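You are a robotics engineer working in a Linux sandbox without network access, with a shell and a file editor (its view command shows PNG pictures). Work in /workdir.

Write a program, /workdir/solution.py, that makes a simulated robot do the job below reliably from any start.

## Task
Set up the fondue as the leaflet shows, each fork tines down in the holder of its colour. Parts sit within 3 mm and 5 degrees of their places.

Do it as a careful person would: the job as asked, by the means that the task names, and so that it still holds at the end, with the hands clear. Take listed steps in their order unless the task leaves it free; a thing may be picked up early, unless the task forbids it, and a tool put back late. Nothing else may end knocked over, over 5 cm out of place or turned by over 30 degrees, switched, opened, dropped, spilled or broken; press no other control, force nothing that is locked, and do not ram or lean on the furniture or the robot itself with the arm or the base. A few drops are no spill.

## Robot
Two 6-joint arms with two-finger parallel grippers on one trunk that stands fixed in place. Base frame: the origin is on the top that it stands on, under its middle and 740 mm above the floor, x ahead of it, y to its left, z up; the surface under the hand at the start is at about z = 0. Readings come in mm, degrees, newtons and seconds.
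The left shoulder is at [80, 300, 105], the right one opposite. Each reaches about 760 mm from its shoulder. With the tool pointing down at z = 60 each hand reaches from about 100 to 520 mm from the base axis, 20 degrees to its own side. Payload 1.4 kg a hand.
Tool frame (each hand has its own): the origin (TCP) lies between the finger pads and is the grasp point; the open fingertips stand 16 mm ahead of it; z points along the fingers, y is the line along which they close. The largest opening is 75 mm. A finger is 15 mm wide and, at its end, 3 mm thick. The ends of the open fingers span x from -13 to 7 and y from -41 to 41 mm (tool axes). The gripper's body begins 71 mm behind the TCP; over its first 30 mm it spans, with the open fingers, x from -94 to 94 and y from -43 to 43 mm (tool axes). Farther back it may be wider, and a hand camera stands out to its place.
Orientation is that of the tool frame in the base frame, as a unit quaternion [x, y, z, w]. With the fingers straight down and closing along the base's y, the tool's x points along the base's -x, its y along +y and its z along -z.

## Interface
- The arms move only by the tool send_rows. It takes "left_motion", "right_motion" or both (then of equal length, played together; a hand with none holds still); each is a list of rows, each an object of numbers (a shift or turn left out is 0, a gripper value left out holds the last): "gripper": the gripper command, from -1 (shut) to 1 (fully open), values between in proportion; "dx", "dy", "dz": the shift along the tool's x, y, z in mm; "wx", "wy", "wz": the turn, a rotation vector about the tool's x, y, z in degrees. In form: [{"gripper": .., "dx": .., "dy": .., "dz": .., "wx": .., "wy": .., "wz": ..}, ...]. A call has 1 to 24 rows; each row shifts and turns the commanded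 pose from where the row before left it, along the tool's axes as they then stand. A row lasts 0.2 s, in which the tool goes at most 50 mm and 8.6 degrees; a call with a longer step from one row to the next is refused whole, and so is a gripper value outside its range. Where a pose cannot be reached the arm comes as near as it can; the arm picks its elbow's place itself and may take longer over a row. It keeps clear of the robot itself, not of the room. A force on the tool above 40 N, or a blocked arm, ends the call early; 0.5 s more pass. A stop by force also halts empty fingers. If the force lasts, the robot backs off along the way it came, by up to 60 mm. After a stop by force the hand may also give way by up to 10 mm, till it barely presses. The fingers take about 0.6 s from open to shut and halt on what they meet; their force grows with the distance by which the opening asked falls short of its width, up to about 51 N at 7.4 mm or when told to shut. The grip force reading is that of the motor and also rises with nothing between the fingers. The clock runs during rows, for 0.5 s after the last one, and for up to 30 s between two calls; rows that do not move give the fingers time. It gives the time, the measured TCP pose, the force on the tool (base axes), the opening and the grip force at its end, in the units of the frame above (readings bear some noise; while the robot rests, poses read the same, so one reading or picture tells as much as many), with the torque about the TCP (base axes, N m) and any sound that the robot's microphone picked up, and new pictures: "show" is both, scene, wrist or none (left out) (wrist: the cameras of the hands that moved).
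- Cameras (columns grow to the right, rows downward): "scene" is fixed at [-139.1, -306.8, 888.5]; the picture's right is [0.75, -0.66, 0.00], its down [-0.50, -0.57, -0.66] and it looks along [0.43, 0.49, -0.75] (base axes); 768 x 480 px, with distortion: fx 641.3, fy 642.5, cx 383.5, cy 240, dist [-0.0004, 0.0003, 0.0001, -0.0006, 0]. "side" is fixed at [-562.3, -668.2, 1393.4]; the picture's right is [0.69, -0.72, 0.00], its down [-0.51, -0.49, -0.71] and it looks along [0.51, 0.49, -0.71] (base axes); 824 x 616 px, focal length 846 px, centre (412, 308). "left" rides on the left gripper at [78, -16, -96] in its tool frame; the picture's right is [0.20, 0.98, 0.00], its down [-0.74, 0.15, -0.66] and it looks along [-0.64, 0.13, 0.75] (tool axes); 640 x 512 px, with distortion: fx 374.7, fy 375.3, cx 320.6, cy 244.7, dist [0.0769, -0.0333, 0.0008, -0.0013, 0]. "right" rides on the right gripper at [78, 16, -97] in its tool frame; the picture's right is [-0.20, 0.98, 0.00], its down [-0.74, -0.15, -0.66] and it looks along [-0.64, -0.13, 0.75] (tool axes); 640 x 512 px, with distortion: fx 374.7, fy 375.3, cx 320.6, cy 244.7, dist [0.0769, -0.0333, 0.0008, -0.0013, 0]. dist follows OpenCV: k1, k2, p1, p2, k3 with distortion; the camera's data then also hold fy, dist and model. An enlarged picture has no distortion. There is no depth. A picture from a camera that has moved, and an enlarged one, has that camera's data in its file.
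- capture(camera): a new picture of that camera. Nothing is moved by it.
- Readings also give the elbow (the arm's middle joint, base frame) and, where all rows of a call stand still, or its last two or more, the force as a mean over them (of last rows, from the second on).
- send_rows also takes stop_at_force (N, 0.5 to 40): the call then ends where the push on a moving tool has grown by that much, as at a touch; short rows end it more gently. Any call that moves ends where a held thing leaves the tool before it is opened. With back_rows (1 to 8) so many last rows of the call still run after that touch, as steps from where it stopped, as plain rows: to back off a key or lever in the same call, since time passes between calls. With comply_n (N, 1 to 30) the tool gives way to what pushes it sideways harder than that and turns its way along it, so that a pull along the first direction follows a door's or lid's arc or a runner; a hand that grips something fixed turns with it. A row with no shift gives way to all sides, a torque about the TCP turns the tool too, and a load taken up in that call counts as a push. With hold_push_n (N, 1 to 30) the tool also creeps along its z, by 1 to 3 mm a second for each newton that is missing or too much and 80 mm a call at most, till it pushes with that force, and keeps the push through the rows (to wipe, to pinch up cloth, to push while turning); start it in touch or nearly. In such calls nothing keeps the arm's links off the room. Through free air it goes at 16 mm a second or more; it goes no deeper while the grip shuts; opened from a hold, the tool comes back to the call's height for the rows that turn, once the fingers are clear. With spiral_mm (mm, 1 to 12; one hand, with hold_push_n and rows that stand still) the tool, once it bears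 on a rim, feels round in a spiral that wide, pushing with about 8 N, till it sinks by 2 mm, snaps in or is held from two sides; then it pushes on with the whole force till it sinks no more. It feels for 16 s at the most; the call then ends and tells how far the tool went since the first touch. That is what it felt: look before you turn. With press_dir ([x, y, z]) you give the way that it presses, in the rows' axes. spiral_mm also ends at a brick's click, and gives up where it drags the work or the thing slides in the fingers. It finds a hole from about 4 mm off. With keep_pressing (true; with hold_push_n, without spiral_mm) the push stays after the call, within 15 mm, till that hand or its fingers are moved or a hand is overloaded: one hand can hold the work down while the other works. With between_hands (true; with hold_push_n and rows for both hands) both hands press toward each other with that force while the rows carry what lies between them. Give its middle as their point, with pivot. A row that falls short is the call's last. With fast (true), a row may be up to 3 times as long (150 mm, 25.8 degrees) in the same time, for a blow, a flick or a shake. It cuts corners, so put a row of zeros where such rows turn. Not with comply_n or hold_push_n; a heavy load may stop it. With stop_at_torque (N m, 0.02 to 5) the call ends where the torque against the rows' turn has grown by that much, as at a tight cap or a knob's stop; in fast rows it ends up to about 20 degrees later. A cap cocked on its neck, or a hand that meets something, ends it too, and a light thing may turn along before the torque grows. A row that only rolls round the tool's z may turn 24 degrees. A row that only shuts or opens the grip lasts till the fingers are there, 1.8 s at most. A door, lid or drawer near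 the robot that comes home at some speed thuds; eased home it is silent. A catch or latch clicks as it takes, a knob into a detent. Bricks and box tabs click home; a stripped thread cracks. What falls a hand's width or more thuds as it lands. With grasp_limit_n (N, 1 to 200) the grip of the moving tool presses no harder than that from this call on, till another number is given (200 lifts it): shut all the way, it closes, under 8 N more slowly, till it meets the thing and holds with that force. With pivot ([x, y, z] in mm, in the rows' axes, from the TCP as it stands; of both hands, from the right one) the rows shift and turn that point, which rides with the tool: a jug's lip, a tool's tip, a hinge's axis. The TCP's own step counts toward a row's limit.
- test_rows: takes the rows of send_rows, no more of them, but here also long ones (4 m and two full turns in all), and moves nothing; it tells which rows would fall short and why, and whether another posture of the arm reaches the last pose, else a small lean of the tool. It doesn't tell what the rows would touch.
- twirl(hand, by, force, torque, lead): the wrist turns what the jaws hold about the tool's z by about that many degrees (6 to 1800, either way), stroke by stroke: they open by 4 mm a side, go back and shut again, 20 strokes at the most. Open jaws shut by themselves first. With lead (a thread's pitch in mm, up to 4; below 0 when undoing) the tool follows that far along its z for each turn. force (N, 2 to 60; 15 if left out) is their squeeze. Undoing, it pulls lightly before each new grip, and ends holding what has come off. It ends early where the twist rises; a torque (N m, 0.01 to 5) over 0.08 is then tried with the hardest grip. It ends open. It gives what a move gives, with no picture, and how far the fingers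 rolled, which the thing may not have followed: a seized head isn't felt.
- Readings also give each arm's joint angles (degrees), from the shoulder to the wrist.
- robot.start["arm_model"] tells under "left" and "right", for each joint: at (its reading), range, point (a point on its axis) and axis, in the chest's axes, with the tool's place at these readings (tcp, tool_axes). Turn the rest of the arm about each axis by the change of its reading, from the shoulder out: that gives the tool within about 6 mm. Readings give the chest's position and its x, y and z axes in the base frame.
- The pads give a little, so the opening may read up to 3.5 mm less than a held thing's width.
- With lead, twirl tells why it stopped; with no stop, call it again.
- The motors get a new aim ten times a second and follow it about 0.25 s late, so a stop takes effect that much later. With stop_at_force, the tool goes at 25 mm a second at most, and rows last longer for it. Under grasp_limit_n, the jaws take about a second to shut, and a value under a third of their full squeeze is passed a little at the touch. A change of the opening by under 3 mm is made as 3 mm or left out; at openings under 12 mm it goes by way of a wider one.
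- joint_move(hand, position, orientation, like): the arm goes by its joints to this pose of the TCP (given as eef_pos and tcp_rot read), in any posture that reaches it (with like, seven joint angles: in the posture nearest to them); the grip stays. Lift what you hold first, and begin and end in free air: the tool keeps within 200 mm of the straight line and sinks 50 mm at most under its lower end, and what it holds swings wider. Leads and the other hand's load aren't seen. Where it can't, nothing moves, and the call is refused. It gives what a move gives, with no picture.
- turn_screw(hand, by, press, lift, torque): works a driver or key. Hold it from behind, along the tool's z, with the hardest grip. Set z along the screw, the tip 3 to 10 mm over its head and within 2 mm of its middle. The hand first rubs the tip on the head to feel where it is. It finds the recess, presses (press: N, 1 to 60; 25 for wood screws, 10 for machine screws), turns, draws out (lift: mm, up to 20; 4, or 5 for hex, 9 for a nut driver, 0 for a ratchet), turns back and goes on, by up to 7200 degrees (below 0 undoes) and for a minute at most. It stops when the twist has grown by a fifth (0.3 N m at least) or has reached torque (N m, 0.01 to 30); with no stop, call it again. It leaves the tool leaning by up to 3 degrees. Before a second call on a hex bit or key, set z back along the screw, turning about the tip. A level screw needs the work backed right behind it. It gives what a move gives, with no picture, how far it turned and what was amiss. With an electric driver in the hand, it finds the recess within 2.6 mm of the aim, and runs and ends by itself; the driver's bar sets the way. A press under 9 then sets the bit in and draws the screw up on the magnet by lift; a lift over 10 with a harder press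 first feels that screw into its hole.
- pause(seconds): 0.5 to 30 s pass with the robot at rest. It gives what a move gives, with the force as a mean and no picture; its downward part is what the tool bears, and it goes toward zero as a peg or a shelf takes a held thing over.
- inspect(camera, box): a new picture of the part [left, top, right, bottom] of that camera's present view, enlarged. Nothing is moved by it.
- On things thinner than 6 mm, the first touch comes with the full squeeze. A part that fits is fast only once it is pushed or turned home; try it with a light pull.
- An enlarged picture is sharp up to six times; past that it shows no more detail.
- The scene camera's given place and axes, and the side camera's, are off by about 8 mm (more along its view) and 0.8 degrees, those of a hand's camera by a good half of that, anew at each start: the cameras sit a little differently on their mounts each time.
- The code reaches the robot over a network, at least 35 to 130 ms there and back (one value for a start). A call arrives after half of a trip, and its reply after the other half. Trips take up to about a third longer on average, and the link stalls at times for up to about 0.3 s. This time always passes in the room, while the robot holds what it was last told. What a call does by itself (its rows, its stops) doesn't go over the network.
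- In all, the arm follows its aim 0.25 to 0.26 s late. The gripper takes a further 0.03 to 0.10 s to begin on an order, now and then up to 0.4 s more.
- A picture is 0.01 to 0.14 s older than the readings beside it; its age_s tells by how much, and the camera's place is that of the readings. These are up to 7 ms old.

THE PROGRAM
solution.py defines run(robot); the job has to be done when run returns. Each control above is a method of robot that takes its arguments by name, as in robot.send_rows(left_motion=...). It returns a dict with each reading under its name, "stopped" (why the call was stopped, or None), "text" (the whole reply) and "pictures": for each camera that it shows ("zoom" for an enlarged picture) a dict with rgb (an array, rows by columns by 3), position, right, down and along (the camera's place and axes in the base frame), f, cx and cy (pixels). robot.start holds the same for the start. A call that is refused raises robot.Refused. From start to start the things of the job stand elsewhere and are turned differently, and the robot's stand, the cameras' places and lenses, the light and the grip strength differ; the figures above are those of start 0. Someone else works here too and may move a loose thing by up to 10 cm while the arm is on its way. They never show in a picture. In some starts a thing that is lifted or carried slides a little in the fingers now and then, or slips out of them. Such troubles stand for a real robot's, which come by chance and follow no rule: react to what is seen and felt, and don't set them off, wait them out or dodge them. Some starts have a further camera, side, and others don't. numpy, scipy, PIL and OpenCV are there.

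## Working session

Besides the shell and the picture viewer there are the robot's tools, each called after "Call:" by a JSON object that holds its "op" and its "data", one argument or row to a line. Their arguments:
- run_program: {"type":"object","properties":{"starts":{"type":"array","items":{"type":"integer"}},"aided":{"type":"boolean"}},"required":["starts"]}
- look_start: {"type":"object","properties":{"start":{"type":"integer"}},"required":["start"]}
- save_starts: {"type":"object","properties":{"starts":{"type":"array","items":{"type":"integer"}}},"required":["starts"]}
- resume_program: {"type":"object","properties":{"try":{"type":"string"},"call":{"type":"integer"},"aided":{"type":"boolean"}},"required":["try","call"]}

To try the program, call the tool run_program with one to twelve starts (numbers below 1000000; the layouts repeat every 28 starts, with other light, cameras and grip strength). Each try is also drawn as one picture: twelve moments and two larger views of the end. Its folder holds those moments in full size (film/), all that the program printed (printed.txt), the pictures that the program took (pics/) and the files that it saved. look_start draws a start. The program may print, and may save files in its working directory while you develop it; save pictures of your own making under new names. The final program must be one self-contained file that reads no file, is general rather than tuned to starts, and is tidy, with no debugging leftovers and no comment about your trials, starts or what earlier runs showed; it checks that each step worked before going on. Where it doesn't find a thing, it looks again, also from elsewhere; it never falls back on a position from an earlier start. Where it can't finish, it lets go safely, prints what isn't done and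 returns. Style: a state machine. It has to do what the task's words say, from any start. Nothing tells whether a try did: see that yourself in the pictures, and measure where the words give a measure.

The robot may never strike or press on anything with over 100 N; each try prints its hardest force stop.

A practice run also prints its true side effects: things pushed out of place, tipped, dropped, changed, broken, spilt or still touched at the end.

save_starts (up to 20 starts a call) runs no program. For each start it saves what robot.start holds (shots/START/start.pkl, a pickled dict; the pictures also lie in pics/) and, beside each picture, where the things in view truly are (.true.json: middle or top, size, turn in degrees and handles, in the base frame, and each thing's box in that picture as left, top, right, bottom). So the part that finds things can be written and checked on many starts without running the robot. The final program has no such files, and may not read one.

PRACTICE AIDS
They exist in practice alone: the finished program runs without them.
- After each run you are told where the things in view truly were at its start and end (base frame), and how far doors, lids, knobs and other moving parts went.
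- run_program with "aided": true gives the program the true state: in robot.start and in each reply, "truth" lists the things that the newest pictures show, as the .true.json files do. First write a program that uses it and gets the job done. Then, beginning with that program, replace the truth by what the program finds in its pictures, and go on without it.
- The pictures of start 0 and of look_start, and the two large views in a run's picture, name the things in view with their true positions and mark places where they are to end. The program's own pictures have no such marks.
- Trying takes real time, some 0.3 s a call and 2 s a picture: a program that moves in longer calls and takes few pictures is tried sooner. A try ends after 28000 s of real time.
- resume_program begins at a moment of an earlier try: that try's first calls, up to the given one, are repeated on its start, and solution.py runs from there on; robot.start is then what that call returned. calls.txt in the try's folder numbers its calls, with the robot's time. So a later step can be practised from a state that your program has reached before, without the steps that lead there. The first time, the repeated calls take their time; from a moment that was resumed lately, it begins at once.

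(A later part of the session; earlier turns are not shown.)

Call:
{"op": "run_program", "data": {
  "starts": [404,405,406,407,390,391,392,393,394,395,397,399]
}}

```text
start 404: the program ran to its end; ended at 975 s after 750 calls; force stops 0; side effects: none; picture: runs/026_start404/film.png
truly, at the start (base frame, mm): fondue slate middle [330.0, 236.0, 34.0], turned -107.0 degrees; blue fondue fork middle [424.0, 1.0, 15.0], turned 7.0 degrees; yellow fondue fork middle [353.0, -7.0, 15.0], turned 7.0 degrees; green fondue fork middle [460.0, 5.0, 15.0], turned 7.0 degrees; white fondue fork middle [388.0, -3.0, 15.0], turned 7.0 degrees; fondue burner middle [376.0, 415.0, 16.0], turned -30.0 degrees; flame ring middle [265.0, 453.0, 6.0], turned -63.0 degrees; pot stand middle [524.0, 402.0, 36.0], turned -79.0 degrees; fondue pot middle [585.0, -62.0, 28.0], turned -89.0 degrees; splash guard middle [532.0, -193.0, 12.0], turned -92.0 degrees; fondue lid middle [304.0, -158.0, 15.0], turned -149.0 degrees; new cone middle [288.0, -286.0, 17.0], turned -90.0 degrees; crank nut middle [236.0, -406.0, 125.0], turned -90.0 degrees; bridge bar middle [236.0, -406.0, 93.0], turned -90.0 degrees; leaflet middle [444.0, -496.0, 133.0], turned -109.0 degrees; coffee mill middle [236.0, -406.0, 63.0], turned -90.0 degrees
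truly, at the end (base frame, mm): fondue slate middle [330.0, 236.0, 34.0], turned -107.0 degrees; blue fondue fork middle [254.0, 170.0, 93.0], turned -119.0 degrees; yellow fondue fork middle [291.0, 159.0, 92.0], turned -125.0 degrees; green fondue fork middle [326.0, 148.0, 93.0], turned -141.0 degrees; white fondue fork middle [363.0, 138.0, 93.0], turned -129.0 degrees; fondue burner middle [337.0, 260.0, 30.0], turned -61.0 degrees; flame ring middle [338.0, 260.0, 43.0], turned -152.0 degrees; pot stand middle [337.0, 260.0, 50.0], turned -107.0 degrees; fondue pot middle [338.0, 260.0, 106.0], turned -108.0 degrees; splash guard middle [338.0, 260.0, 139.0], turned 133.0 degrees; fondue lid middle [338.0, 260.0, 161.0], turned -89.0 degrees; crank nut middle [236.0, -406.0, 125.0], turned -90.0 degrees; mill crank middle [196.0, -406.0, 121.0], turned -180.0 degrees; bridge bar middle [236.0, -406.0, 93.0], turned -90.0 degrees; coffee mill middle [236.0, -406.0, 63.0], turned -90.0 degrees; new cone middle [288.0, -286.0, 17.0], turned -90.0 degrees
Setback in place: the pot or its seat is not where it was
The fondue is set up.

start 405: the program ran to its end; ended at 1064 s after 757 calls; force stops 0; side effects: none; picture: runs/026_start405/film.png
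truly, at the start (base frame, mm): fondue slate middle [393.0, 214.0, 34.0], turned -89.0 degrees; blue fondue fork middle [340.0, -30.0, 15.0], turned -3.0 degrees; yellow fondue fork middle [268.0, -26.0, 15.0], turned -3.0 degrees; green fondue fork middle [376.0, -32.0, 15.0], turned -3.0 degrees; white fondue fork middle [304.0, -28.0, 15.0], turned -3.0 degrees; fondue burner middle [250.0, 385.0, 16.0], turned -113.0 degrees; flame ring middle [211.0, 501.0, 6.0], turned -67.0 degrees; pot stand middle [458.0, 430.0, 36.0], turned -63.0 degrees; fondue pot middle [552.0, -53.0, 28.0], turned -90.0 degrees; splash guard middle [483.0, -189.0, 12.0], turned -86.0 degrees; fondue lid middle [307.0, -200.0, 15.0], turned -83.0 degrees; new cone middle [238.0, -286.0, 17.0], turned -90.0 degrees; fork rest middle [323.0, -36.0, 6.0], turned -93.0 degrees; leaflet middle [644.0, 232.0, 133.0], turned -109.0 degrees; crank nut middle [186.0, -406.0, 125.0], turned -90.0 degrees; bridge bar middle [186.0, -406.0, 93.0], turned -90.0 degrees
truly, at the end (base frame, mm): fondue slate middle [393.0, 214.0, 34.0], turned -89.0 degrees; blue fondue fork middle [341.0, 128.0, 93.0], turned -126.0 degrees; yellow fondue fork middle [379.0, 129.0, 93.0], turned -130.0 degrees; green fondue fork middle [416.0, 136.0, 92.0], turned -29.0 degrees; white fondue fork middle [455.0, 134.0, 93.0], turned -58.0 degrees; fondue burner middle [392.0, 238.0, 30.0], turned 172.0 degrees; flame ring middle [393.0, 238.0, 43.0], turned 91.0 degrees; pot stand middle [393.0, 239.0, 50.0], turned -89.0 degrees; fondue pot middle [395.0, 238.0, 106.0], turned -89.0 degrees; splash guard middle [395.0, 238.0, 139.0], turned 120.0 degrees; fondue lid middle [395.0, 238.0, 161.0], turned -51.0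 degrees; crank nut middle [186.0, -406.0, 125.0], turned -90.0 degrees; bridge bar middle [186.0, -406.0, 93.0], turned -90.0 degrees; mill crank middle [146.0, -406.0, 121.0], turned -180.0 degrees; leaflet middle [394.0, -496.0, 133.0], turned -109.0 degrees; coffee mill middle [186.0, -406.0, 63.0], turned -90.0 degrees
Setback in pick: stopped in row 7 (left hand): the held thing left the tool; the commanded pose is now the measured one
The fondue is set up.

start 406: the program ran to its end; ended at 970 s after 735 calls; force stops 0; side effects: none; picture: runs/026_start406/film.png
truly, at the start (base frame, mm): fondue slate middle [397.0, 227.0, 34.0], turned -90.0 degrees; blue fondue fork middle [387.0, 11.0, 15.0], turned 3.0 degrees; yellow fondue fork middle [315.0, 8.0, 15.0], turned 3.0 degrees; green fondue fork middle [423.0, 13.0, 15.0], turned 3.0 degrees; white fondue fork middle [351.0, 10.0, 15.0], turned 3.0 degrees; fondue burner middle [344.0, 461.0, 16.0], turned 179.0 degrees; flame ring middle [228.0, 183.0, 6.0], turned 24.0 degrees; pot stand middle [465.0, 413.0, 36.0], turned -86.0 degrees; fondue pot middle [552.0, -53.0, 28.0], turned -90.0 degrees; splash guard middle [532.0, -187.0, 12.0], turned 95.0 degrees; fondue lid middle [301.0, -153.0, 15.0], turned 165.0 degrees; new cone middle [238.0, -286.0, 17.0], turned -90.0 degrees; leaflet middle [644.0, 232.0, 133.0], turned -109.0 degrees; fork rest middle [370.0, 4.0, 6.0], turned -87.0 degrees; crank nut middle [186.0, -406.0, 125.0], turned -90.0 degrees; leaflet middle [394.0, -496.0, 133.0], turned -109.0 degrees
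truly, at the end (base frame, mm): fondue slate middle [397.0, 227.0, 34.0], turned -90.0 degrees; blue fondue fork middle [342.0, 142.0, 93.0], turned -127.0 degrees; yellow fondue fork middle [380.0, 142.0, 93.0], turned -127.0 degrees; green fondue fork middle [418.0, 148.0, 93.0], turned -40.0 degrees; white fondue fork middle [453.0, 141.0, 92.0], turned 168.0 degrees; fondue burner middle [397.0, 252.0, 30.0], turned 149.0 degrees; flame ring middle [398.0, 253.0, 43.0], turned 0.0 degrees; pot stand middle [397.0, 252.0, 50.0], turned -90.0 degrees; fondue pot middle [398.0, 251.0, 106.0], turned -91.0 degrees; splash guard middle [398.0, 251.0, 139.0], turned -162.0 degrees; fondue lid middle [398.0, 252.0, 161.0], turned -76.0 degrees; crank nut middle [186.0, -406.0, 125.0], turned -90.0 degrees; bridge bar middle [186.0, -406.0, 93.0], turned -90.0 degrees; mill crank middle [146.0, -406.0, 121.0], turned -180.0 degrees; leaflet middle [394.0, -496.0, 133.0], turned -109.0 degrees; new cone middle [238.0, -286.0, 17.0], turned -90.0 degrees
The fondue is set up.

start 407: the program ran to its end; ended at 917 s after 687 calls; force stops 0; side effects: none; picture: runs/026_start407/film.png
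truly, at the start (base frame, mm): fondue slate middle [447.0, 227.0, 34.0], turned -90.0 degrees; blue fondue fork middle [421.0, -14.0, 15.0], turned 9.0 degrees; yellow fondue fork middle [350.0, -24.0, 15.0], turned 9.0 degrees; green fondue fork middle [457.0, -8.0, 15.0], turned 9.0 degrees; white fondue fork middle [385.0, -19.0, 15.0], turned 9.0 degrees; fondue burner middle [317.0, 555.0, 16.0], turned 60.0 degrees; flame ring middle [337.0, 377.0, 6.0], turned -179.0 degrees; pot stand middle [526.0, 432.0, 36.0], turned -78.0 degrees; fondue pot middle [602.0, -53.0, 28.0], turned -90.0 degrees; splash guard middle [475.0, -189.0, 12.0], turned -85.0 degrees; fondue lid middle [226.0, -143.0, 15.0], turned -86.0 degrees; new cone middle [288.0, -286.0, 17.0], turned -90.0 degrees; crank nut middle [236.0, -406.0, 125.0], turned -90.0 degrees; bridge bar middle [236.0, -406.0, 93.0], turned -90.0 degrees; leaflet middle [444.0, -496.0, 133.0], turned -109.0 degrees; coffee mill middle [236.0, -406.0, 63.0], turned -90.0 degrees
truly, at the end (base frame, mm): fondue slate middle [447.0, 227.0, 34.0], turned -90.0 degrees; blue fondue fork middle [392.0, 142.0, 93.0], turned -142.0 degrees; yellow fondue fork middle [428.0, 141.0, 93.0], turned -157.0 degrees; green fondue fork middle [466.0, 141.0, 92.0], turned -166.0 degrees; white fondue fork middle [503.0, 141.0, 93.0], turned -172.0 degrees; fondue burner middle [446.0, 252.0, 30.0], turned -90.0 degrees; flame ring middle [447.0, 252.0, 43.0], turned 135.0 degrees; pot stand middle [447.0, 252.0, 50.0], turned -90.0 degrees; fondue pot middle [448.0, 252.0, 106.0], turned 91.0 degrees; splash guard middle [448.0, 252.0, 139.0], turned 96.0 degrees; fondue lid middle [448.0, 251.0, 161.0], turned -40.0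 degrees; crank nut middle [236.0, -406.0, 125.0], turned -90.0 degrees; mill crank middle [196.0, -406.0, 121.0], turned -180.0 degrees; bridge bar middle [236.0, -406.0, 93.0], turned -90.0 degrees; coffee mill middle [236.0, -406.0, 63.0], turned -90.0 degrees; new cone middle [288.0, -286.0, 17.0], turned -90.0 degrees
The fondue is set up.

start 390: the program ran to its end; ended at 1072 s after 819 calls; force stops 0; side effects: none; picture: runs/026_start390/film.png
truly, at the start (base frame, mm): fondue slate middle [366.0, 216.0, 34.0], turned -17.0 degrees; blue fondue fork middle [453.0, -2.0, 15.0], turned -4.0 degrees; yellow fondue fork middle [381.0, 3.0, 15.0], turned -4.0 degrees; green fondue fork middle [489.0, -5.0, 15.0], turned -4.0 degrees; white fondue fork middle [417.0, 0.0, 15.0], turned -4.0 degrees; fondue burner middle [386.0, 521.0, 16.0], turned 20.0 degrees; flame ring middle [396.0, 413.0, 6.0], turned 66.0 degrees; pot stand middle [537.0, 427.0, 36.0], turned -70.0 degrees; fondue pot middle [598.0, -54.0, 28.0], turned -89.0 degrees; splash guard middle [504.0, -191.0, 12.0], turned -94.0 degrees; fondue lid middle [240.0, -29.0, 15.0], turned -137.0 degrees; new cone middle [288.0, -286.0, 17.0], turned -90.0 degrees; crank nut middle [236.0, -406.0, 125.0], turned -90.0 degrees; bridge bar middle [236.0, -406.0, 93.0], turned -90.0 degrees; leaflet middle [448.0, -496.0, 133.0], turned -110.0 degrees; coffee mill middle [236.0, -406.0, 63.0], turned -90.0 degrees
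truly, at the end (base frame, mm): fondue slate middle [366.0, 216.0, 34.0], turned -17.0 degrees; blue fondue fork middle [424.0, 135.0, 92.0], turned 124.0 degrees; yellow fondue fork middle [438.0, 170.0, 93.0], turned 154.0 degrees; green fondue fork middle [454.0, 209.0, 93.0], turned -100.0 degrees; white fondue fork middle [463.0, 251.0, 93.0], turned 19.0 degrees; fondue burner middle [342.0, 223.0, 30.0], turned -43.0 degrees; flame ring middle [343.0, 223.0, 43.0], turned 27.0 degrees; pot stand middle [343.0, 223.0, 50.0], turned -137.0 degrees; fondue pot middle [343.0, 223.0, 106.0], turned -16.0 degrees; splash guard middle [343.0, 223.0, 139.0], turned -2.0 degrees; fondue lid middle [343.0, 222.0, 161.0], turned -79.0 degrees; crank nut middle [236.0, -406.0, 125.0], turned -90.0 degrees; mill crank middle [196.0, -406.0, 121.0], turned -180.0 degrees; bridge bar middle [236.0, -406.0, 93.0], turned -90.0 degrees; coffee mill middle [236.0, -406.0, 63.0], turned -90.0 degrees; new cone middle [288.0, -286.0, 17.0], turned -90.0 degrees
The fondue is set up.

start 391: the program ran to its end; ended at 1028 s after 768 calls; force stops 0; side effects: none; picture: runs/026_start391/film.png
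truly, at the start (base frame, mm): fondue slate middle [447.0, 227.0, 34.0], turned -90.0 degrees; blue fondue fork middle [382.0, -4.0, 15.0], turned -5.0 degrees; yellow fondue fork middle [311.0, 3.0, 15.0], turned -5.0 degrees; green fondue fork middle [418.0, -7.0, 15.0], turned -5.0 degrees; white fondue fork middle [347.0, 0.0, 15.0], turned -5.0 degrees; fondue burner middle [274.0, 180.0, 16.0], turned 96.0 degrees; flame ring middle [256.0, 310.0, 6.0], turned 91.0 degrees; pot stand middle [423.0, 441.0, 36.0], turned -81.0 degrees; fondue pot middle [602.0, -53.0, 28.0], turned -90.0 degrees; splash guard middle [502.0, -184.0, 12.0], turned -95.0 degrees; fondue lid middle [240.0, -136.0, 15.0], turned -9.0 degrees; new cone middle [288.0, -286.0, 17.0], turned -90.0 degrees; crank nut middle [236.0, -406.0, 125.0], turned -90.0 degrees; bridge bar middle [236.0, -406.0, 93.0], turned -90.0 degrees; leaflet middle [447.0, -497.0, 133.0], turned -110.0 degrees; coffee mill middle [236.0, -406.0, 63.0], turned -90.0 degrees
truly, at the end (base frame, mm): fondue slate middle [447.0, 227.0, 34.0], turned -90.0 degrees; blue fondue fork middle [392.0, 142.0, 93.0], turned -127.0 degrees; yellow fondue fork middle [428.0, 141.0, 93.0], turned -157.0 degrees; green fondue fork middle [463.0, 142.0, 93.0], turned 143.0 degrees; white fondue fork middle [503.0, 141.0, 93.0], turned 178.0 degrees; fondue burner middle [446.0, 252.0, 30.0], turned 155.0 degrees; flame ring middle [447.0, 252.0, 43.0], turned 135.0 degrees; pot stand middle [447.0, 252.0, 50.0], turned -90.0 degrees; fondue pot middle [448.0, 251.0, 106.0], turned -90.0 degrees; splash guard middle [448.0, 251.0, 139.0], turned -36.0 degrees; fondue lid middle [448.0, 251.0, 161.0], turned 81.0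 degrees; crank nut middle [236.0, -406.0, 125.0], turned -90.0 degrees; mill crank middle [196.0, -406.0, 121.0], turned -180.0 degrees; bridge bar middle [236.0, -406.0, 93.0], turned -90.0 degrees; coffee mill middle [236.0, -406.0, 63.0], turned -90.0 degrees; new cone middle [288.0, -286.0, 17.0], turned -90.0 degrees
Setback in place: the white fork does not go down
The fondue is set up.

start 392: the program ran to its end; ended at 1365 s after 1145 calls; force stops 10, the hardest at 46 N; side effects: none; picture: runs/026_start392/film.png
truly, at the start (base frame, mm): fondue slate middle [423.0, 213.0, 34.0], turned -94.0 degrees; blue fondue fork middle [449.0, -1.0, 15.0], turned 2.0 degrees; yellow fondue fork middle [377.0, -3.0, 15.0], turned 2.0 degrees; green fondue fork middle [485.0, 0.0, 15.0], turned 2.0 degrees; white fondue fork middle [413.0, -2.0, 15.0], turned 2.0 degrees; fondue burner middle [271.0, 310.0, 16.0], turned -168.0 degrees; flame ring middle [287.0, 451.0, 6.0], turned 90.0 degrees; pot stand middle [493.0, 435.0, 36.0], turned -92.0 degrees; fondue pot middle [602.0, -53.0, 28.0], turned -90.0 degrees; splash guard middle [508.0, -186.0, 12.0], turned -91.0 degrees; fondue lid middle [287.0, -15.0, 15.0], turned 153.0 degrees; new cone middle [288.0, -286.0, 17.0], turned -90.0 degrees; crank nut middle [236.0, -406.0, 125.0], turned -90.0 degrees; bridge bar middle [236.0, -406.0, 93.0], turned -90.0 degrees; leaflet middle [447.0, -497.0, 133.0], turned -110.0 degrees; coffee mill middle [236.0, -406.0, 63.0], turned -90.0 degrees
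truly, at the end (base frame, mm): fondue slate middle [423.0, 213.0, 34.0], turned -94.0 degrees; blue fondue fork middle [362.0, 132.0, 92.0], turned -146.0 degrees; yellow fondue fork middle [400.0, 129.0, 93.0], turned -131.0 degrees; green fondue fork middle [436.0, 126.0, 93.0], turned -162.0 degrees; white fondue fork middle [173.0, -60.0, 6.0], turned 32.0 degrees; fondue burner middle [425.0, 237.0, 30.0], turned 156.0 degrees; flame ring middle [425.0, 237.0, 43.0], turned 40.0 degrees; pot stand middle [425.0, 238.0, 50.0], turned -94.0 degrees; fondue pot middle [424.0, 237.0, 106.0], turned 84.0 degrees; splash guard middle [424.0, 237.0, 139.0], turned 10.0 degrees; fondue lid middle [425.0, 237.0, 161.0], turned -123.0 degrees; crank nut middle [236.0, -406.0, 125.0], turned -90.0 degrees; mill crank middle [196.0, -406.0, 121.0], turned -180.0 degrees; bridge bar middle [236.0, -406.0, 93.0], turned -90.0 degrees; coffee mill middle [236.0, -406.0, 63.0], turned -90.0 degrees; new cone middle [288.0, -286.0, 17.0], turned -90.0 degrees
Setback in check: the pot does not sit right
Setback in check: the pot does not sit right
Setback in check: the pot does not sit right
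Setback in pick: stopped in row 1 (right hand): the force on the tool passed its limit at 45 N (the readings are from after the stop); the commanded pose is now the measured one
Setback in pick: stopped in row 1 (right hand): the force on the tool passed its limit at 44 N (the readings are from after the stop); the commanded pose is now the measured one
Setback in pick: stopped in row 1 (right hand): the force on the tool passed its limit at 42 N (the readings are from after the stop); the commanded pose is now the measured one
Setback in pick: stopped in row 1 (right hand): the force on the tool passed its limit at 46 N (the readings are from after the stop); the commanded pose is now the measured one
Setback in pick: stopped in row 1 (right hand): the force on the tool passed its limit at 46 N (the readings are from after the stop); the commanded pose is now the measured one
Setback in pick: stopped in row 1 (right hand): the force on the tool passed its limit at 42 N (the readings are from after the stop); the commanded pose is now the measured one
Setback in pick: stopped in row 1 (right hand): the force on the tool passed its limit at 43 N (the readings are from after the stop); the commanded pose is now the measured one
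Setback in pick: stopped in row 1 (right hand): the force on the tool passed its limit at 45 N (the readings are from after the stop); the commanded pose is now the measured one
Setback in pick: stopped in row 1 (right hand): the force on the tool passed its limit at 43 N (the readings are from after the stop); the commanded pose is now the measured one
Setback in pick: stopped in row 1 (right hand): the force on the tool passed its limit at 46 N (the readings are from after the stop); the commanded pose is now the measured one
Not done: white fork

start 393: the program ran to its end; ended at 1023 s after 709 calls; force stops 0; side effects: none; picture: runs/026_start393/film.png
truly, at the start (base frame, mm): fondue slate middle [359.0, 401.0, 34.0], turned -164.0 degrees; blue fondue fork middle [448.0, 199.0, 15.0], turned 0.0 degrees; yellow fondue fork middle [376.0, 199.0, 15.0], turned 0.0 degrees; green fondue fork middle [484.0, 199.0, 15.0], turned 0.0 degrees; white fondue fork middle [412.0, 199.0, 15.0], turned 0.0 degrees; fondue burner middle [289.0, 599.0, 16.0], turned -119.0 degrees; flame ring middle [381.0, 589.0, 6.0], turned -56.0 degrees; pot stand middle [537.0, 627.0, 36.0], turned -70.0 degrees; fondue pot middle [602.0, 147.0, 28.0], turned -90.0 degrees; splash guard middle [533.0, 16.0, 12.0], turned -90.0 degrees; fondue lid middle [257.0, 167.0, 15.0], turned -99.0 degrees; crank nut middle [236.0, -206.0, 125.0], turned -90.0 degrees; bridge bar middle [236.0, -206.0, 93.0], turned -90.0 degrees; leaflet middle [444.0, -296.0, 133.0], turned -109.0 degrees; mill crank middle [196.0, -206.0, 121.0], turned -180.0 degrees; coffee mill middle [236.0, -206.0, 63.0], turned -90.0 degrees
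truly, at the end (base frame, mm): fondue slate middle [359.0, 401.0, 34.0], turned -164.0 degrees; blue fondue fork middle [263.0, 430.0, 93.0], turned -177.0 degrees; yellow fondue fork middle [274.0, 392.0, 92.0], turned 169.0 degrees; green fondue fork middle [281.0, 359.0, 93.0], turned 170.0 degrees; white fondue fork middle [292.0, 321.0, 93.0], turned 159.0 degrees; fondue burner middle [384.0, 408.0, 30.0], turned -177.0 degrees; flame ring middle [384.0, 408.0, 43.0], turned -74.0 degrees; pot stand middle [384.0, 408.0, 50.0], turned -164.0 degrees; fondue pot middle [384.0, 408.0, 106.0], turned 17.0 degrees; splash guard middle [384.0, 408.0, 139.0], turned -43.0 degrees; fondue lid middle [384.0, 409.0, 161.0], turned -21.0 degrees; crank nut middle [236.0, -206.0, 125.0], turned -90.0 degrees; mill crank middle [196.0, -206.0, 121.0], turned -180.0 degrees; bridge bar middle [236.0, -206.0, 93.0], turned -90.0 degrees; leaflet middle [444.0, -296.0, 133.0], turned -109.0 degrees; coffee mill middle [236.0, -206.0, 63.0], turned -90.0 degrees
Setback in pick: the pot is not where it was
Setback in pick: stopped in row 5 (left hand): the held thing left the tool; the commanded pose is now the measured one
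The fondue is set up.

start 394: the program ran to its end; ended at 1042 s after 753 calls; force stops 0; side effects: none; picture: runs/026_start394/film.png
truly, at the start (base frame, mm): fondue slate middle [316.0, 226.0, 34.0], turned 9.0 degrees; blue fondue fork middle [453.0, -18.0, 15.0], turned -8.0 degrees; yellow fondue fork middle [381.0, -8.0, 15.0], turned -8.0 degrees; green fondue fork middle [488.0, -23.0, 15.0], turned -8.0 degrees; white fondue fork middle [417.0, -13.0, 15.0], turned -8.0 degrees; fondue burner middle [348.0, 506.0, 16.0], turned -87.0 degrees; flame ring middle [342.0, 409.0, 6.0], turned 108.0 degrees; pot stand middle [531.0, 418.0, 36.0], turned -71.0 degrees; fondue pot middle [601.0, -62.0, 28.0], turned -90.0 degrees; splash guard middle [516.0, -191.0, 12.0], turned -93.0 degrees; fondue lid middle [230.0, -63.0, 15.0], turned -64.0 degrees; new cone middle [288.0, -286.0, 17.0], turned -90.0 degrees; crank nut middle [236.0, -406.0, 125.0], turned -90.0 degrees; bridge bar middle [236.0, -406.0, 93.0], turned -90.0 degrees; leaflet middle [446.0, -496.0, 133.0], turned -109.0 degrees; coffee mill middle [236.0, -406.0, 63.0], turned -90.0 degrees
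truly, at the end (base frame, mm): fondue slate middle [316.0, 226.0, 34.0], turned 9.0 degrees; blue fondue fork middle [409.0, 184.0, 93.0], turned -71.0 degrees; yellow fondue fork middle [401.0, 224.0, 93.0], turned 11.0 degrees; green fondue fork middle [397.0, 259.0, 93.0], turned -61.0 degrees; white fondue fork middle [386.0, 299.0, 92.0], turned 25.0 degrees; fondue burner middle [292.0, 221.0, 30.0], turned -153.0 degrees; flame ring middle [292.0, 221.0, 43.0], turned 54.0 degrees; pot stand middle [291.0, 222.0, 50.0], turned -111.0 degrees; fondue pot middle [291.0, 223.0, 106.0], turned 10.0 degrees; splash guard middle [291.0, 223.0, 139.0], turned 85.0 degrees; fondue lid middle [291.0, 223.0, 161.0], turned -24.0 degrees; crank nut middle [236.0, -406.0, 125.0], turned -90.0 degrees; mill crank middle [196.0, -406.0, 121.0], turned -180.0 degrees; bridge bar middle [236.0, -406.0, 93.0], turned -90.0 degrees; coffee mill middle [236.0, -406.0, 63.0], turned -90.0 degrees; new cone middle [288.0, -286.0, 17.0], turned -90.0 degrees
Setback in place: the pot is not in its seat
The fondue is set up.

start 395: the program ran to its end; ended at 1061 s after 757 calls; force stops 0; side effects: none; picture: runs/026_start395/film.png
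truly, at the start (base frame, mm): fondue slate middle [447.0, 227.0, 34.0], turned -90.0 degrees; blue fondue fork middle [370.0, -9.0, 15.0], turned 5.0 degrees; yellow fondue fork middle [299.0, -14.0, 15.0], turned 5.0 degrees; green fondue fork middle [406.0, -6.0, 15.0], turned 5.0 degrees; white fondue fork middle [335.0, -11.0, 15.0], turned 5.0 degrees; fondue burner middle [289.0, 264.0, 16.0], turned 47.0 degrees; flame ring middle [331.0, 412.0, 6.0], turned -74.0 degrees; pot stand middle [461.0, 460.0, 36.0], turned -85.0 degrees; fondue pot middle [589.0, -56.0, 28.0], turned -92.0 degrees; splash guard middle [538.0, -191.0, 12.0], turned -93.0 degrees; fondue lid middle [349.0, -189.0, 15.0], turned 60.0 degrees; new cone middle [288.0, -286.0, 17.0], turned -90.0 degrees; crank nut middle [236.0, -406.0, 125.0], turned -90.0 degrees; bridge bar middle [236.0, -406.0, 93.0], turned -90.0 degrees; leaflet middle [445.0, -496.0, 133.0], turned -109.0 degrees; coffee mill middle [236.0, -406.0, 63.0], turned -90.0 degrees
truly, at the end (base frame, mm): fondue slate middle [447.0, 227.0, 34.0], turned -90.0 degrees; blue fondue fork middle [392.0, 142.0, 93.0], turned -127.0 degrees; yellow fondue fork middle [429.0, 149.0, 92.0], turned -21.0 degrees; green fondue fork middle [466.0, 141.0, 93.0], turned -164.0 degrees; white fondue fork middle [504.0, 141.0, 92.0], turned -173.0 degrees; fondue burner middle [446.0, 252.0, 30.0], turned 9.0 degrees; flame ring middle [446.0, 252.0, 43.0], turned 180.0 degrees; pot stand middle [447.0, 252.0, 50.0], turned -90.0 degrees; fondue pot middle [448.0, 253.0, 106.0], turned -91.0 degrees; splash guard middle [448.0, 253.0, 139.0], turned -165.0 degrees; fondue lid middle [448.0, 253.0, 161.0], turned 136.0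 degrees; crank nut middle [236.0, -406.0, 125.0], turned -90.0 degrees; mill crank middle [196.0, -406.0, 121.0], turned -180.0 degrees; bridge bar middle [236.0, -406.0, 93.0], turned -90.0 degrees; coffee mill middle [236.0, -406.0, 63.0], turned -90.0 degrees; new cone middle [288.0, -286.0, 17.0], turned -90.0 degrees
Setback in place: stopped in row 1 (left hand): the held thing left the tool; the commanded pose is now the measured one
The fondue is set up.

start 397: the program ran to its end; ended at 1075 s after 732 calls; force stops 0; side effects: none; picture: runs/026_start397/film.png
truly, at the start (base frame, mm): fondue slate middle [275.0, 172.0, 34.0], turned 8.0 degrees; blue fondue fork middle [394.0, -71.0, 15.0], turned -9.0 degrees; yellow fondue fork middle [323.0, -59.0, 15.0], turned -9.0 degrees; green fondue fork middle [429.0, -77.0, 15.0], turned -9.0 degrees; white fondue fork middle [358.0, -65.0, 15.0], turned -9.0 degrees; fondue burner middle [181.0, 321.0, 16.0], turned 164.0 degrees; flame ring middle [348.0, 374.0, 6.0], turned 98.0 degrees; pot stand middle [476.0, 387.0, 36.0], turned -81.0 degrees; fondue pot middle [550.0, -105.0, 28.0], turned -90.0 degrees; splash guard middle [486.0, -239.0, 12.0], turned -85.0 degrees; fondue lid middle [211.0, -93.0, 15.0], turned 58.0 degrees; fork rest middle [376.0, -75.0, 6.0], turned -99.0 degrees; new cone middle [238.0, -336.0, 17.0], turned -90.0 degrees; leaflet middle [612.0, 176.0, 133.0], turned -94.0 degrees; crank nut middle [186.0, -456.0, 125.0], turned -90.0 degrees; bridge bar middle [186.0, -456.0, 93.0], turned -90.0 degrees
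truly, at the end (base frame, mm): fondue slate middle [275.0, 172.0, 34.0], turned 8.0 degrees; blue fondue fork middle [362.0, 125.0, 92.0], turned 123.0 degrees; yellow fondue fork middle [357.0, 162.0, 93.0], turned 139.0 degrees; green fondue fork middle [357.0, 203.0, 93.0], turned -76.0 degrees; white fondue fork middle [348.0, 237.0, 93.0], turned -162.0 degrees; fondue burner middle [251.0, 168.0, 30.0], turned 80.0 degrees; flame ring middle [251.0, 167.0, 43.0], turned 53.0 degrees; pot stand middle [251.0, 168.0, 50.0], turned 128.0 degrees; fondue pot middle [251.0, 169.0, 106.0], turned 8.0 degrees; splash guard middle [251.0, 169.0, 139.0], turned -7.0 degrees; fondue lid middle [251.0, 168.0, 161.0], turned 125.0 degrees; crank nut middle [186.0, -456.0, 125.0], turned -90.0 degrees; bridge bar middle [186.0, -456.0, 93.0], turned -90.0 degrees; mill crank middle [146.0, -456.0, 121.0], turned -180.0 degrees; new cone middle [238.0, -336.0, 17.0], turned -90.0 degrees; coffee mill middle [186.0, -456.0, 63.0], turned -90.0 degrees
The fondue is set up.

start 399: the program ran to its end; ended at 1275 s after 936 calls; force stops 0; side effects: none; picture: runs/026_start399/film.png
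truly, at the start (base frame, mm): fondue slate middle [354.0, 184.0, 34.0], turned -177.0 degrees; blue fondue fork middle [393.0, -19.0, 15.0], turned 12.0 degrees; yellow fondue fork middle [323.0, -34.0, 15.0], turned 12.0 degrees; green fondue fork middle [429.0, -11.0, 15.0], turned 12.0 degrees; white fondue fork middle [358.0, -27.0, 15.0], turned 12.0 degrees; fondue burner middle [349.0, 333.0, 16.0], turned 33.0 degrees; flame ring middle [234.0, 528.0, 6.0], turned 26.0 degrees; pot stand middle [475.0, 412.0, 36.0], turned -99.0 degrees; fondue pot middle [552.0, -53.0, 28.0], turned -90.0 degrees; splash guard middle [503.0, -184.0, 12.0], turned -95.0 degrees; fondue lid middle [103.0, 92.0, 15.0], turned 19.0 degrees; new cone middle [238.0, -286.0, 17.0], turned -90.0 degrees; fork rest middle [378.0, -29.0, 6.0], turned -78.0 degrees; leaflet middle [644.0, 232.0, 133.0], turned -109.0 degrees; crank nut middle [186.0, -406.0, 125.0], turned -90.0 degrees; leaflet middle [394.0, -496.0, 133.0], turned -109.0 degrees
truly, at the end (base frame, mm): fondue slate middle [354.0, 184.0, 34.0], turned -177.0 degrees; blue fondue fork middle [269.0, 233.0, 92.0], turned 176.0 degrees; yellow fondue fork middle [272.0, 195.0, 93.0], turned -169.0 degrees; green fondue fork middle [273.0, 158.0, 93.0], turned -154.0 degrees; white fondue fork middle [278.0, 120.0, 92.0], turned -139.0 degrees; fondue burner middle [380.0, 186.0, 30.0], turned 18.0 degrees; flame ring middle [380.0, 186.0, 43.0], turned -42.0 degrees; pot stand middle [378.0, 186.0, 50.0], turned -177.0 degrees; fondue pot middle [380.0, 185.0, 106.0], turned 3.0 degrees; splash guard middle [380.0, 185.0, 139.0], turned 79.0 degrees; fondue lid middle [380.0, 185.0, 161.0], turned 125.0 degrees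; crank nut middle [186.0, -406.0, 125.0], turned -90.0 degrees; bridge bar middle [186.0, -406.0, 93.0], turned -90.0 degrees; mill crank middle [146.0, -406.0, 121.0], turned -180.0 degrees; leaflet middle [394.0, -496.0, 133.0], turned -109.0 degrees; new cone middle [238.0, -286.0, 17.0], turned -90.0 degrees
Setback in place: the blue fork does not go down
Setback in place: the blue fork does not go down
Setback in review: the pot does not sit right
The fondue is set up.
```

```bash
cd /workdir/runs/026_start392; ls; ls film | head -20; ls pics | tail -60 | tr '\n' ' '; grep -n -v "send_rows$\|pause$\|capture$\|inspect$" calls.txt | head -20; tail -150 calls.txt | awk '{printf "%s:%s:%s ",$1,$2,substr($4,1,1)}'
```

```text
calls.txt
film
film.png
pics
printed.txt
solution.py
00_0s.png
01_48s.png
02_97s.png
03_137s.png
04_218s.png
05_304s.png
06_475s.png
07_660s.png
08_822s.png
09_962s.png
10_1189s.png
11_1365s.png
853_right.json 853_right.png 856_zoom.json 856_zoom.png 861_zoom.json 861_zoom.png 866_zoom.json 866_zoom.png 867_right.json 867_right.png 882_zoom.json 882_zoom.png 883_right.json 883_right.png 888_zoom.json 888_zoom.png 889_right.json 889_right.png 894_right.json 894_right.png 900_right.json 900_right.png 906_right.json 906_right.png 913_right.json 913_right.png 918_right.json 918_right.png 921_zoom.json 921_zoom.png 926_zoom.json 926_zoom.png 927_right.json 927_right.png 942_zoom.json 942_zoom.png 943_right.json 943_right.png 948_zoom.json 948_zoom.png 949_right.json 949_right.png 955_right.json 955_right.png 960_right.json 960_right.png 966_right.json 966_right.png 974_right.json 974_right.png 977_right.json 977_right.png 982_right.json 982_right.png 989_right.json 989_right.png 994_right.json 994_right.png 999_right.json 999_right.png 996:1228.4:c 997:1229.3:s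 998:1230.1:s 999:1231.1:s 1000:1232.1:s 1001:1233.1:s 1002:1234.5:s 1003:1235.8:s 1004:1236.6:s 1005:1237.7:p 1006:1237.8:c 1007:1239.2:s 1008:1240.0:s 1009:1240.8:s 1010:1241.6:s 1011:1242.7:p 1012:1242.7:c 1013:1244.1:s 1014:1245.0:s 1015:1245.8:s 1016:1246.5:s 1017:1247.6:p 1018:1247.7:c 1019:1248.6:s 1020:1249.4:s 1021:1250.3:s 1022:1251.3:s 1023:1252.3:s 1024:1253.7:s 1025:1255.0:s 1026:1255.9:s 1027:1256.9:p 1028:1257.0:c 1029:1258.5:s 1030:1259.2:s 1031:1260.1:s 1032:1261.2:p 1033:1261.3:c 1034:1262.6:s 1035:1263.5:s 1036:1264.3:s 1037:1265.1:s 1038:1266.2:p 1039:1266.3:c 1040:1267.2:s 1041:1268.2:s 1042:1269.2:s 1043:1270.2:s 1044:1271.6:s 1045:1273.0:s 1046:1273.8:s 1047:1274.9:p 1048:1275.0:c 1049:1276.4:s 1050:1277.2:s 1051:1278.0:s 1052:1278.8:s 1053:1279.9:p 1054:1279.9:c 1055:1281.3:s 1056:1282.1:s 1057:1282.9:s 1058:1283.7:s 1059:1284.8:p 1060:1284.9:c 1061:1285.8:s 1062:1286.8:s 1063:1287.8:s 1064:1288.8:s 1065:1290.2:s 1066:1291.6:s 1067:1292.4:s 1068:1293.6:p 1069:1293.7:c 1070:1295.1:s 1071:1295.9:s 1072:1296.6:s 1073:1297.4:s 1074:1298.5:p 1075:1298.6:c 1076:1299.9:s 1077:1300.7:s 1078:1301.5:s 1079:1302.3:s 1080:1303.4:p 1081:1303.5:c 1082:1304.7:s 1083:1305.7:s 1084:1306.6:s 1085:1308.0:s 1086:1309.5:s 1087:1310.4:s 1088:1311.4:p 1089:1311.5:c 1090:1312.9:s 1091:1313.7:s 1092:1314.6:s 1093:1315.7:p 1094:1315.7:c 1095:1317.0:s 1096:1317.9:s 1097:1318.8:s 1098:1319.8:s 1099:1320.9:p 1100:1321.0:c 1101:1322.1:s 1102:1323.1:s 1103:1324.1:s 1104:1325.5:s 1105:1326.9:s 1106:1327.7:s 1107:1328.8:p 1108:1329.1:c 1109:1330.5:s 1110:1331.3:s 1111:1332.1:s 1112:1332.9:s 1113:1334.0:p 1114:1334.0:c 1115:1335.4:s 1116:1336.2:s 1117:1337.0:s 1118:1337.8:s 1119:1338.9:p 1120:1339.0:c 1121:1339.9:s 1122:1341.2:s 1123:1342.0:s 1124:1343.2:s 1125:1344.2:s 1126:1345.2:s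 1127:1346.6:s 1128:1347.9:s 1129:1348.8:s 1130:1349.8:p 1131:1349.9:c 1132:1351.4:s 1133:1352.2:s 1134:1352.9:s 1135:1353.7:s 1136:1354.8:p 1137:1354.9:c 1138:1356.2:s 1139:1357.0:s 1140:1357.8:s 1141:1358.6:s 1142:1359.7:p 1143:1359.8:c 1144:1360.9:s 1145:1365.2:s 
```

View /workdir/runs/026_start392/film.png

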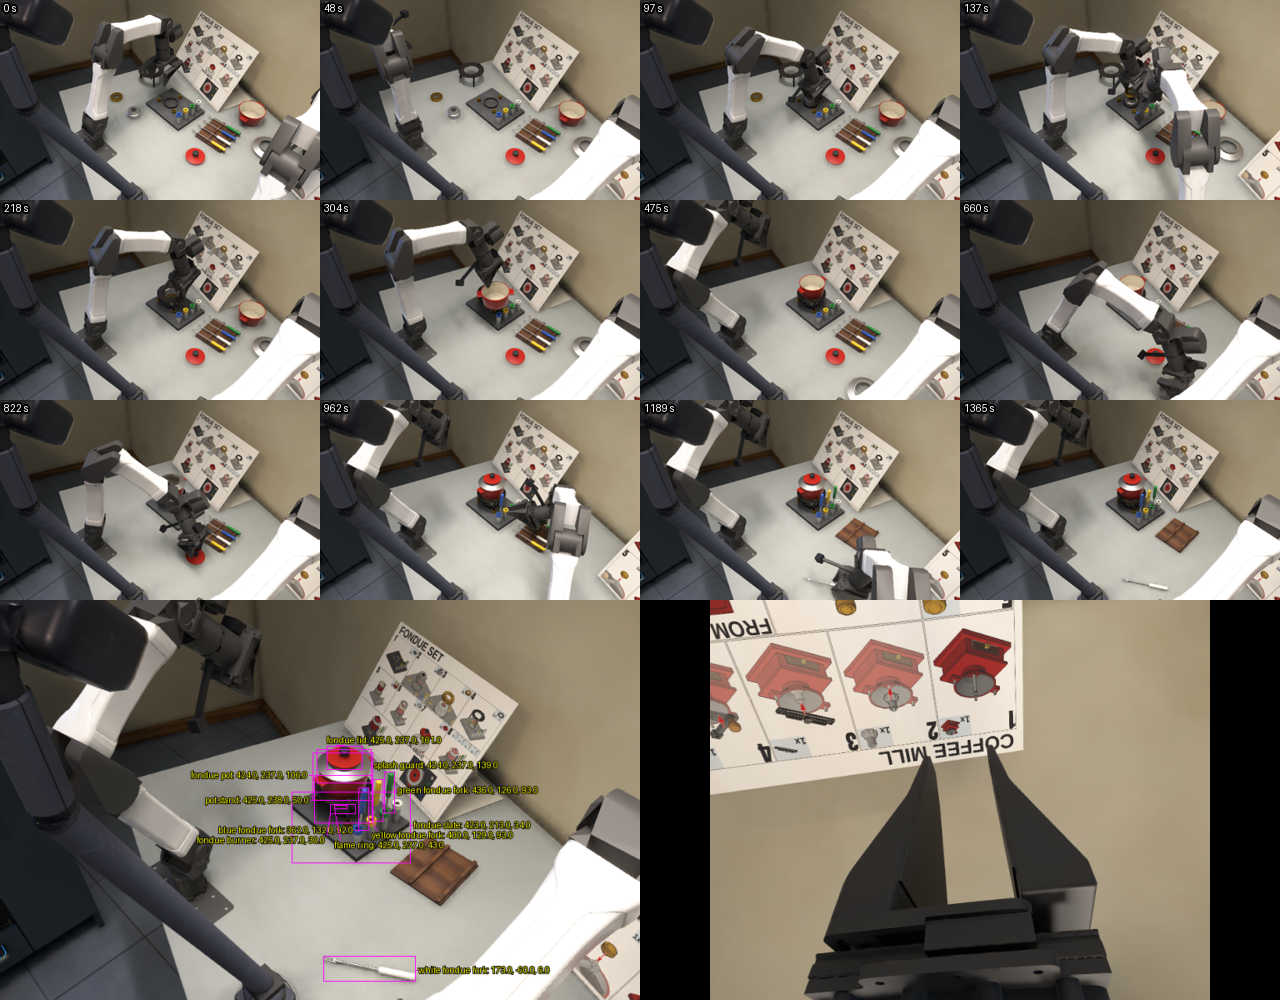

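```bash
cd /workdir/dev; cat src/f_arm.py
```

```text
# ---------------------------------------------------------------- the arms

UPPER_ARM, FOREARM, FOREARM_BEND, WRIST_LINK, HAND_LENGTH, HAND_OFFSET = 264.0, 245.0, 60.0, 74.0, 166.6, 44.0
LOWEST, HIGHEST = np.array([-140, -88, 29, -88, -88, -118]), np.array([140, 118, 175, 88, 88, 118])
JOINT_AXES = (2, 1, 1, 1, 0, 2)
LINK_WEIGHTS = ((0, (0, 0, 0)), (14, (0, 0, 132)), (10, (-55, 0, 122)), (4.7, (0, 0, 50)), (4, (0, 0, 40)), (8, (4, 0, 72)))
FULL_GAP = 75.0


def link_poses(q):
    """Poses of the six links and of the tool against the arm's foot."""
    q, T, poses = np.asarray(q), np.eye(4), []
    steps = (0, 0, 0), (20, 0, 0), (0, 0, UPPER_ARM), (-FOREARM_BEND, 0, FOREARM), (0, 0, WRIST_LINK), (0, 0, 0)
    for i, (step, axis) in enumerate(zip(steps, JOINT_AXES)):
        T = T @ at(*step) @ about(axis, q[..., i])
        poses.append(T)
    return [*poses, T @ at(HAND_OFFSET, 0, HAND_LENGTH)]


def joint_angles(T):
    """The joint angles for tool poses against the arm's foot; the elbow's is 0 where they are out of reach."""
    wrist = (T @ at(-HAND_OFFSET, 0, -HAND_LENGTH))[..., :3, 3]
    swing = bearing(wrist)
    R = rz(-swing) @ T
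    yaw = -np.arcsin(np.clip(R[..., 1, 2], -1, 1)) / RAD
    pitch = wrap(np.arctan2(R[..., 0, 2], R[..., 2, 2]) / RAD - 150) + 150
    roll = bearing((rx(-yaw) @ ry(-pitch) @ R)[..., 0])
    out = norm(wrist[..., :2]) - 20 - WRIST_LINK * np.sin(pitch * RAD)
    rise = wrist[..., 2] - WRIST_LINK * np.cos(pitch * RAD)
    forearm = np.hypot(FOREARM, FOREARM_BEND)
    fold = (out ** 2 + rise ** 2 - UPPER_ARM ** 2 - forearm ** 2) / (2 * UPPER_ARM * forearm)
    bend = np.arccos(np.clip(fold, -1, 1))
    shoulder = (np.arctan2(out, rise) - np.arctan2(forearm * np.sin(bend), UPPER_ARM + forearm * np.cos(bend))) / RAD
    elbow = (bend + np.arctan2(FOREARM_BEND, FOREARM)) / RAD * (np.abs(fold) < 0.98)
    return np.stack([swing, shoulder, elbow, pitch - shoulder - elbow, yaw, roll], -1)


class Tool(Frame):
    """Where a hand truly is. Each joint differs from its reading by an offset, a bend under load, backlash and play."""

    OFFSET, BEND, LASH, PLAY, LOAD = (slice(i, min(i + 6, 25)) for i in range(0, 25, 6))
    PLAY_SIGMAS = np.array([0.06, 0.05, 0.05, 0.08, 0.08, 0.08])
    SIGMAS = np.r_[1.2, 1.2, 1.5, 2.2, 2.2, 2.2, 0, 0.04, 0.05, 0.25, 0.6, 0, [0.04] * 6, PLAY_SIGMAS, 0]

    def __init__(self, foot, read):
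        super().__init__(parent=foot)
        self.values = np.zeros(25)
        self.values[self.BEND], self.values[self.LASH] = (0, 0.03, 0.04, 0.4, 1.2, 0), (-0.11, -0.01, 0, -0.02, -0.07, -0.03)
        self.read, self.heading, self.load_place = read, np.zeros(6), np.zeros(3)
        self.correct(0)

    def torques(self, q):
        """Gravity's torques on the joints (N m): from the arm itself, and from each newton of a load."""
        poses = link_poses(q)
        origins, axes = (np.array([T[:3, k] for T, k in zip(poses, columns)]) for columns in ([3] * 6, JOINT_AXES))
        places = np.array([carry(T, place) for T, (_, place) in zip(poses, LINK_WEIGHTS)] + [carry(poses[6], self.load_place)])
        each = (np.cross(places[:, None] - origins, -UP) * axes).sum(2) / 1000
        return np.array([weight for weight, _ in LINK_WEIGHTS]) @ np.tril(each[:6]), each[6]

    def errors(self, q):
        own, load = self.torques(q)
        v = self.values
        return v[self.OFFSET] + v[self.BEND] * (own + v[self.LOAD] * load) + v[self.LASH] * self.heading + v[self.PLAY]

    def correct(self, step):
        self.values += step
        self.q = self.read + self.errors(self.read)
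        self.poses = link_poses(self.q)
        self.T = self.poses[6]

    def slopes(self):
        J = np.array([np.r_[np.cross(T[:3, k], self.T[:3, 3] - T[:3, 3]) * RAD, T[:3, k]] for T, k in zip(self.poses, JOINT_AXES)]).T
        own, load = self.torques(self.read)
        return np.c_[J, J * (own + self.values[self.LOAD] * load), J * self.heading, J, J @ (self.values[self.BEND] * load)]

    def follow(self, read, belief):
        moved, self.read = read - self.read, read
        self.heading = np.clip(self.heading + moved / 0.1, -1, 1)
        keep = np.exp(-np.sqrt(norm(moved) / 10))
        self.values[self.PLAY] *= keep
        belief.loosen(self.slots[self.PLAY], self.PLAY_SIGMAS * np.sqrt(1 - keep ** 2), keep)
        self.correct(0)

    def bear(self, weight, place, belief):
        self.values[self.LOAD], self.load_place = weight, place
        belief.loosen(self.slots[self.LOAD], [weight / 2], 0)
        self.correct(0)


def row(step):
    return dict(zip(("dx", "dy", "dz", "wx", "wy", "wz"), np.r_[step[:3, 3], turn_of(step[:3, :3])].tolist()))


class Stopped(Exception):
    """A move has ended short of its goal."""


class Arm:
    GIVE = np.array([0, 0.28, 0.28, 7, 7, 7])           # degrees by which the motors give way for each N m of a load
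    STICK = np.array([0.5, 0.5, 0.7, 1.1, 1.1, 1.1])    # degrees by which friction may hold the joints off their command
    MOST_TRIM = np.array([10, 10, 10, 3, 3, 3])
    MOST_LAG = 40                                       # mm by which the tool may stay behind its command

    def __init__(self, robot, belief, name, team):
        self.robot, self.belief, self.name, self.team = robot, belief, name, team
        self.side = 1 if name == "left" else -1
        self.drawn_foot = at(60, 300 * self.side, 104.8)
        self.foot = belief.add(Frame(self.drawn_foot), (2, 2, 4, 0.7, 0.9, 0.2))
        self.command = self.read_pose(robot.start)
        self.tool = belief.add(Tool(self.foot, joint_angles(inv(self.drawn_foot) @ self.command)), Tool.SIGMAS)
        self.lens = robot.start["pictures"][name]
        self.camera = belief.add(Frame(inv(self.command) @ camera_pose(self.lens), self.tool), (4, 3, 5.5, 0.35, 0.35, 0.35))
        self.body = PALM, camera_housing(self.side)
        self.body_skin = np.vstack([shape.skin(3, 0.2) for shape in self.body])
        self.held, self.grip, self.weight, self.trim = None, None, 0.0, np.zeros(6)
        self.stirred = self.dazzled = False
        self.note(robot.start)

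    def read_pose(self, reply):
        return pose(Rotation.from_quat(reply[self.name + "_tcp_rot"]).as_matrix(), reply[self.name + "_eef_pos"])

    def note(self, reply):
        self.tool.follow(joint_angles(inv(self.drawn_foot) @ self.read_pose(reply)), self.belief)
        self.gap = reply[self.name + "_finger_gap"]

    def calm(self):
        """Lets the arms come to rest."""
        if any(arm.stirred for arm in self.team):
            reply = self.robot.pause(seconds=0.5)
            for arm in self.team:
                arm.note(reply)
                arm.stirred = False

    def picture(self, part=None):
        if part:
            return self.robot.inspect(camera=self.name, box=part)["pictures"]["zoom"]
        return self.robot.capture(camera=self.name)["pictures"][self.name]

    def distrust(self, share):
        """Opens the calibration to correction again, by a share of the first doubt about it."""
        self.belief.loosen(self.tool.slots[Tool.OFFSET], share * Tool.SIGMAS[Tool.OFFSET])

    def parts(self, q=None, gap=None):
        """The fingers, the hand's body and the links, as they stand now or at other joint angles."""
        poses = self.tool.poses if q is None else link_poses(q)
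        return [Frame(poses[6], self.foot, fingers(round(gap or self.gap, 1)), 1.0),
                *[Frame(poses[6], self.foot, shape, 2.0) for shape in self.body],
                *[Frame(T, self.foot, shape, berth=20) for T, shape in zip(poses, LINKS)]]

    def angles(self, poses):
        return joint_angles(inv(self.foot.world) @ poses)

    def leeway(self, q):
        """Degrees to the nearest joint limit."""
        read = q - self.tool.errors(self.tool.read)
        return np.minimum(read - LOWEST, HIGHEST - read).min(-1)

    def bear(self, thing):
        """Reckons from now on with the weight of this thing in the hand, or with none."""
        self.weight = thing.weight if thing else 0.0
        self.tool.bear(self.weight, carry(thing.T, thing.shape.middle) if thing else np.zeros(3), self.belief)

    def sag(self, read):
        return self.GIVE * self.weight * self.tool.torques(read)[1]

    def commanded(self):
        return joint_angles(inv(self.drawn_foot) @ self.command)

    def rebase(self):
        """The robot may shift its command unasked; in free air it can't lie far from where the arm has come to rest."""
        lag = self.tool.read - self.sag(self.tool.read) - self.commanded()
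        self.command = self.drawn_foot @ link_poses(self.commanded() + lag - lag.clip(-self.STICK, self.STICK))[6]

    def send(self, path, gap=None, **options):
        """Moves through these true joint angles, one row each."""
        if self.leeway(np.array(path)).min() < -10:
            raise Stopped(f"the way leaves the {self.name} arm's reach")
        reads = [q - self.tool.errors(q - self.tool.errors(q)) for q in path]
        self.play(self.drawn_foot @ link_poses([read - self.sag(read) for read in reads])[6], gap, **options)

    def play(self, commands, gap=None, **options):
        grip = {} if gap is None else {"gripper": float(np.clip(2 * gap / FULL_GAP - 1, -1, 1))}
        for first in range(0, len(commands), 24):
            batch = commands[first:first + 24]
            rows = [row(inv(a) @ b) | grip for a, b in chain([self.command, *batch])]
            reply = self.robot.send_rows(**{self.name + "_motion": rows}, **options)
            self.command, self.stirred = batch[-1], True
            for arm in self.team:
                arm.note(reply)
            if reply["stopped"]:
                self.command, self.trim = self.read_pose(reply), np.zeros(6)
                raise Stopped(reply["stopped"])
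            if norm(link_poses(self.aimed())[6][:3, 3] - self.tool.T[:3, 3]) > self.MOST_LAG:
                self.rebase()
                raise Stopped(f"the {self.name} arm does not follow")

    def rest(self, rows, gap=None):
        self.play([self.command] * rows, gap)

    def aimed(self):
        """The true joint angles that the present command asks for."""
        read = self.commanded() + self.sag(self.commanded())
        return read + self.tool.errors(read)

    def swing(self, stops, speed=1.0, gap=None, **options):
        """Moves the joints evenly to each of these true angles in turn, easing in and out."""
        path, start = [], self.aimed()
        for stop in stops:
            for count in itertools.count(1):
                shares = np.arange(count + 1) / count
                leg = start + np.outer(0.3 * shares + 0.35 * (1 - np.cos(np.pi * shares)), stop - start)
                T = link_poses(leg)[6]
                steps = inv(T[:-1]) @ T[1:]
                if norm(steps[:, :3, 3]).max() < 44 * speed and norm(turn_of(steps[:, :3, :3])).max() < 8 * speed:
                    break
            path, start = [*path, *leg[1:]], stop
        self.trim = np.zeros(6)
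        self.send(path, gap, **options)
        self.rebase()

    def slide(self, goal, pace=6.0, **options):
        """Moves the tool straight to a true pose, by so many mm in each row."""
        start = self.foot.world @ link_poses(self.aimed())[6]
        way = change(start, changed(goal, self.trim))
        count = int(max(norm(way[:3]) / pace, norm(way[3:]) / min(pace / 2, 6))) + 1
        self.send(self.angles(np.array([changed(start, way * (i + 1) / count) for i in range(count)])), **options)

    def draw_off(self, shift):
        """Moves the tool straight into free air."""
        self.slide(at(*shift) @ self.tool.world)
        self.rebase()

    def approach(self, goal, point, gains=0.7, **options):
        """Slides to a true pose, trims the next command by what a point that rides with the tool falls short, and gives that."""
        self.slide(goal, **options)
        error = change(self.tool.world @ at(*point), goal @ at(*point))
        step = lever(-goal[:3, :3] @ point) @ (error * gains * (1, 1, 1, 0.7, 0.7, 0.7))
        self.trim = np.clip(self.trim + step, -self.MOST_TRIM, self.MOST_TRIM)
        return error

    def bring(self, goal, gains=0.7, **options):
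        """Approaches the pose in which the held thing is at a goal."""
        return self.approach(goal @ inv(self.held.T), self.held.T[:3, 3], gains, **options)

    def settle(self, goal, point, within, tries=4, **options):
        """Approaches a pose till the point is within so many mm of its place."""
        for _ in range(tries):
            trim, error = self.trim, self.approach(goal, point, **options)
            if norm(error[:3]) < within and norm(error[3:]) < 0.5 + within:
                self.trim = trim
                break
```

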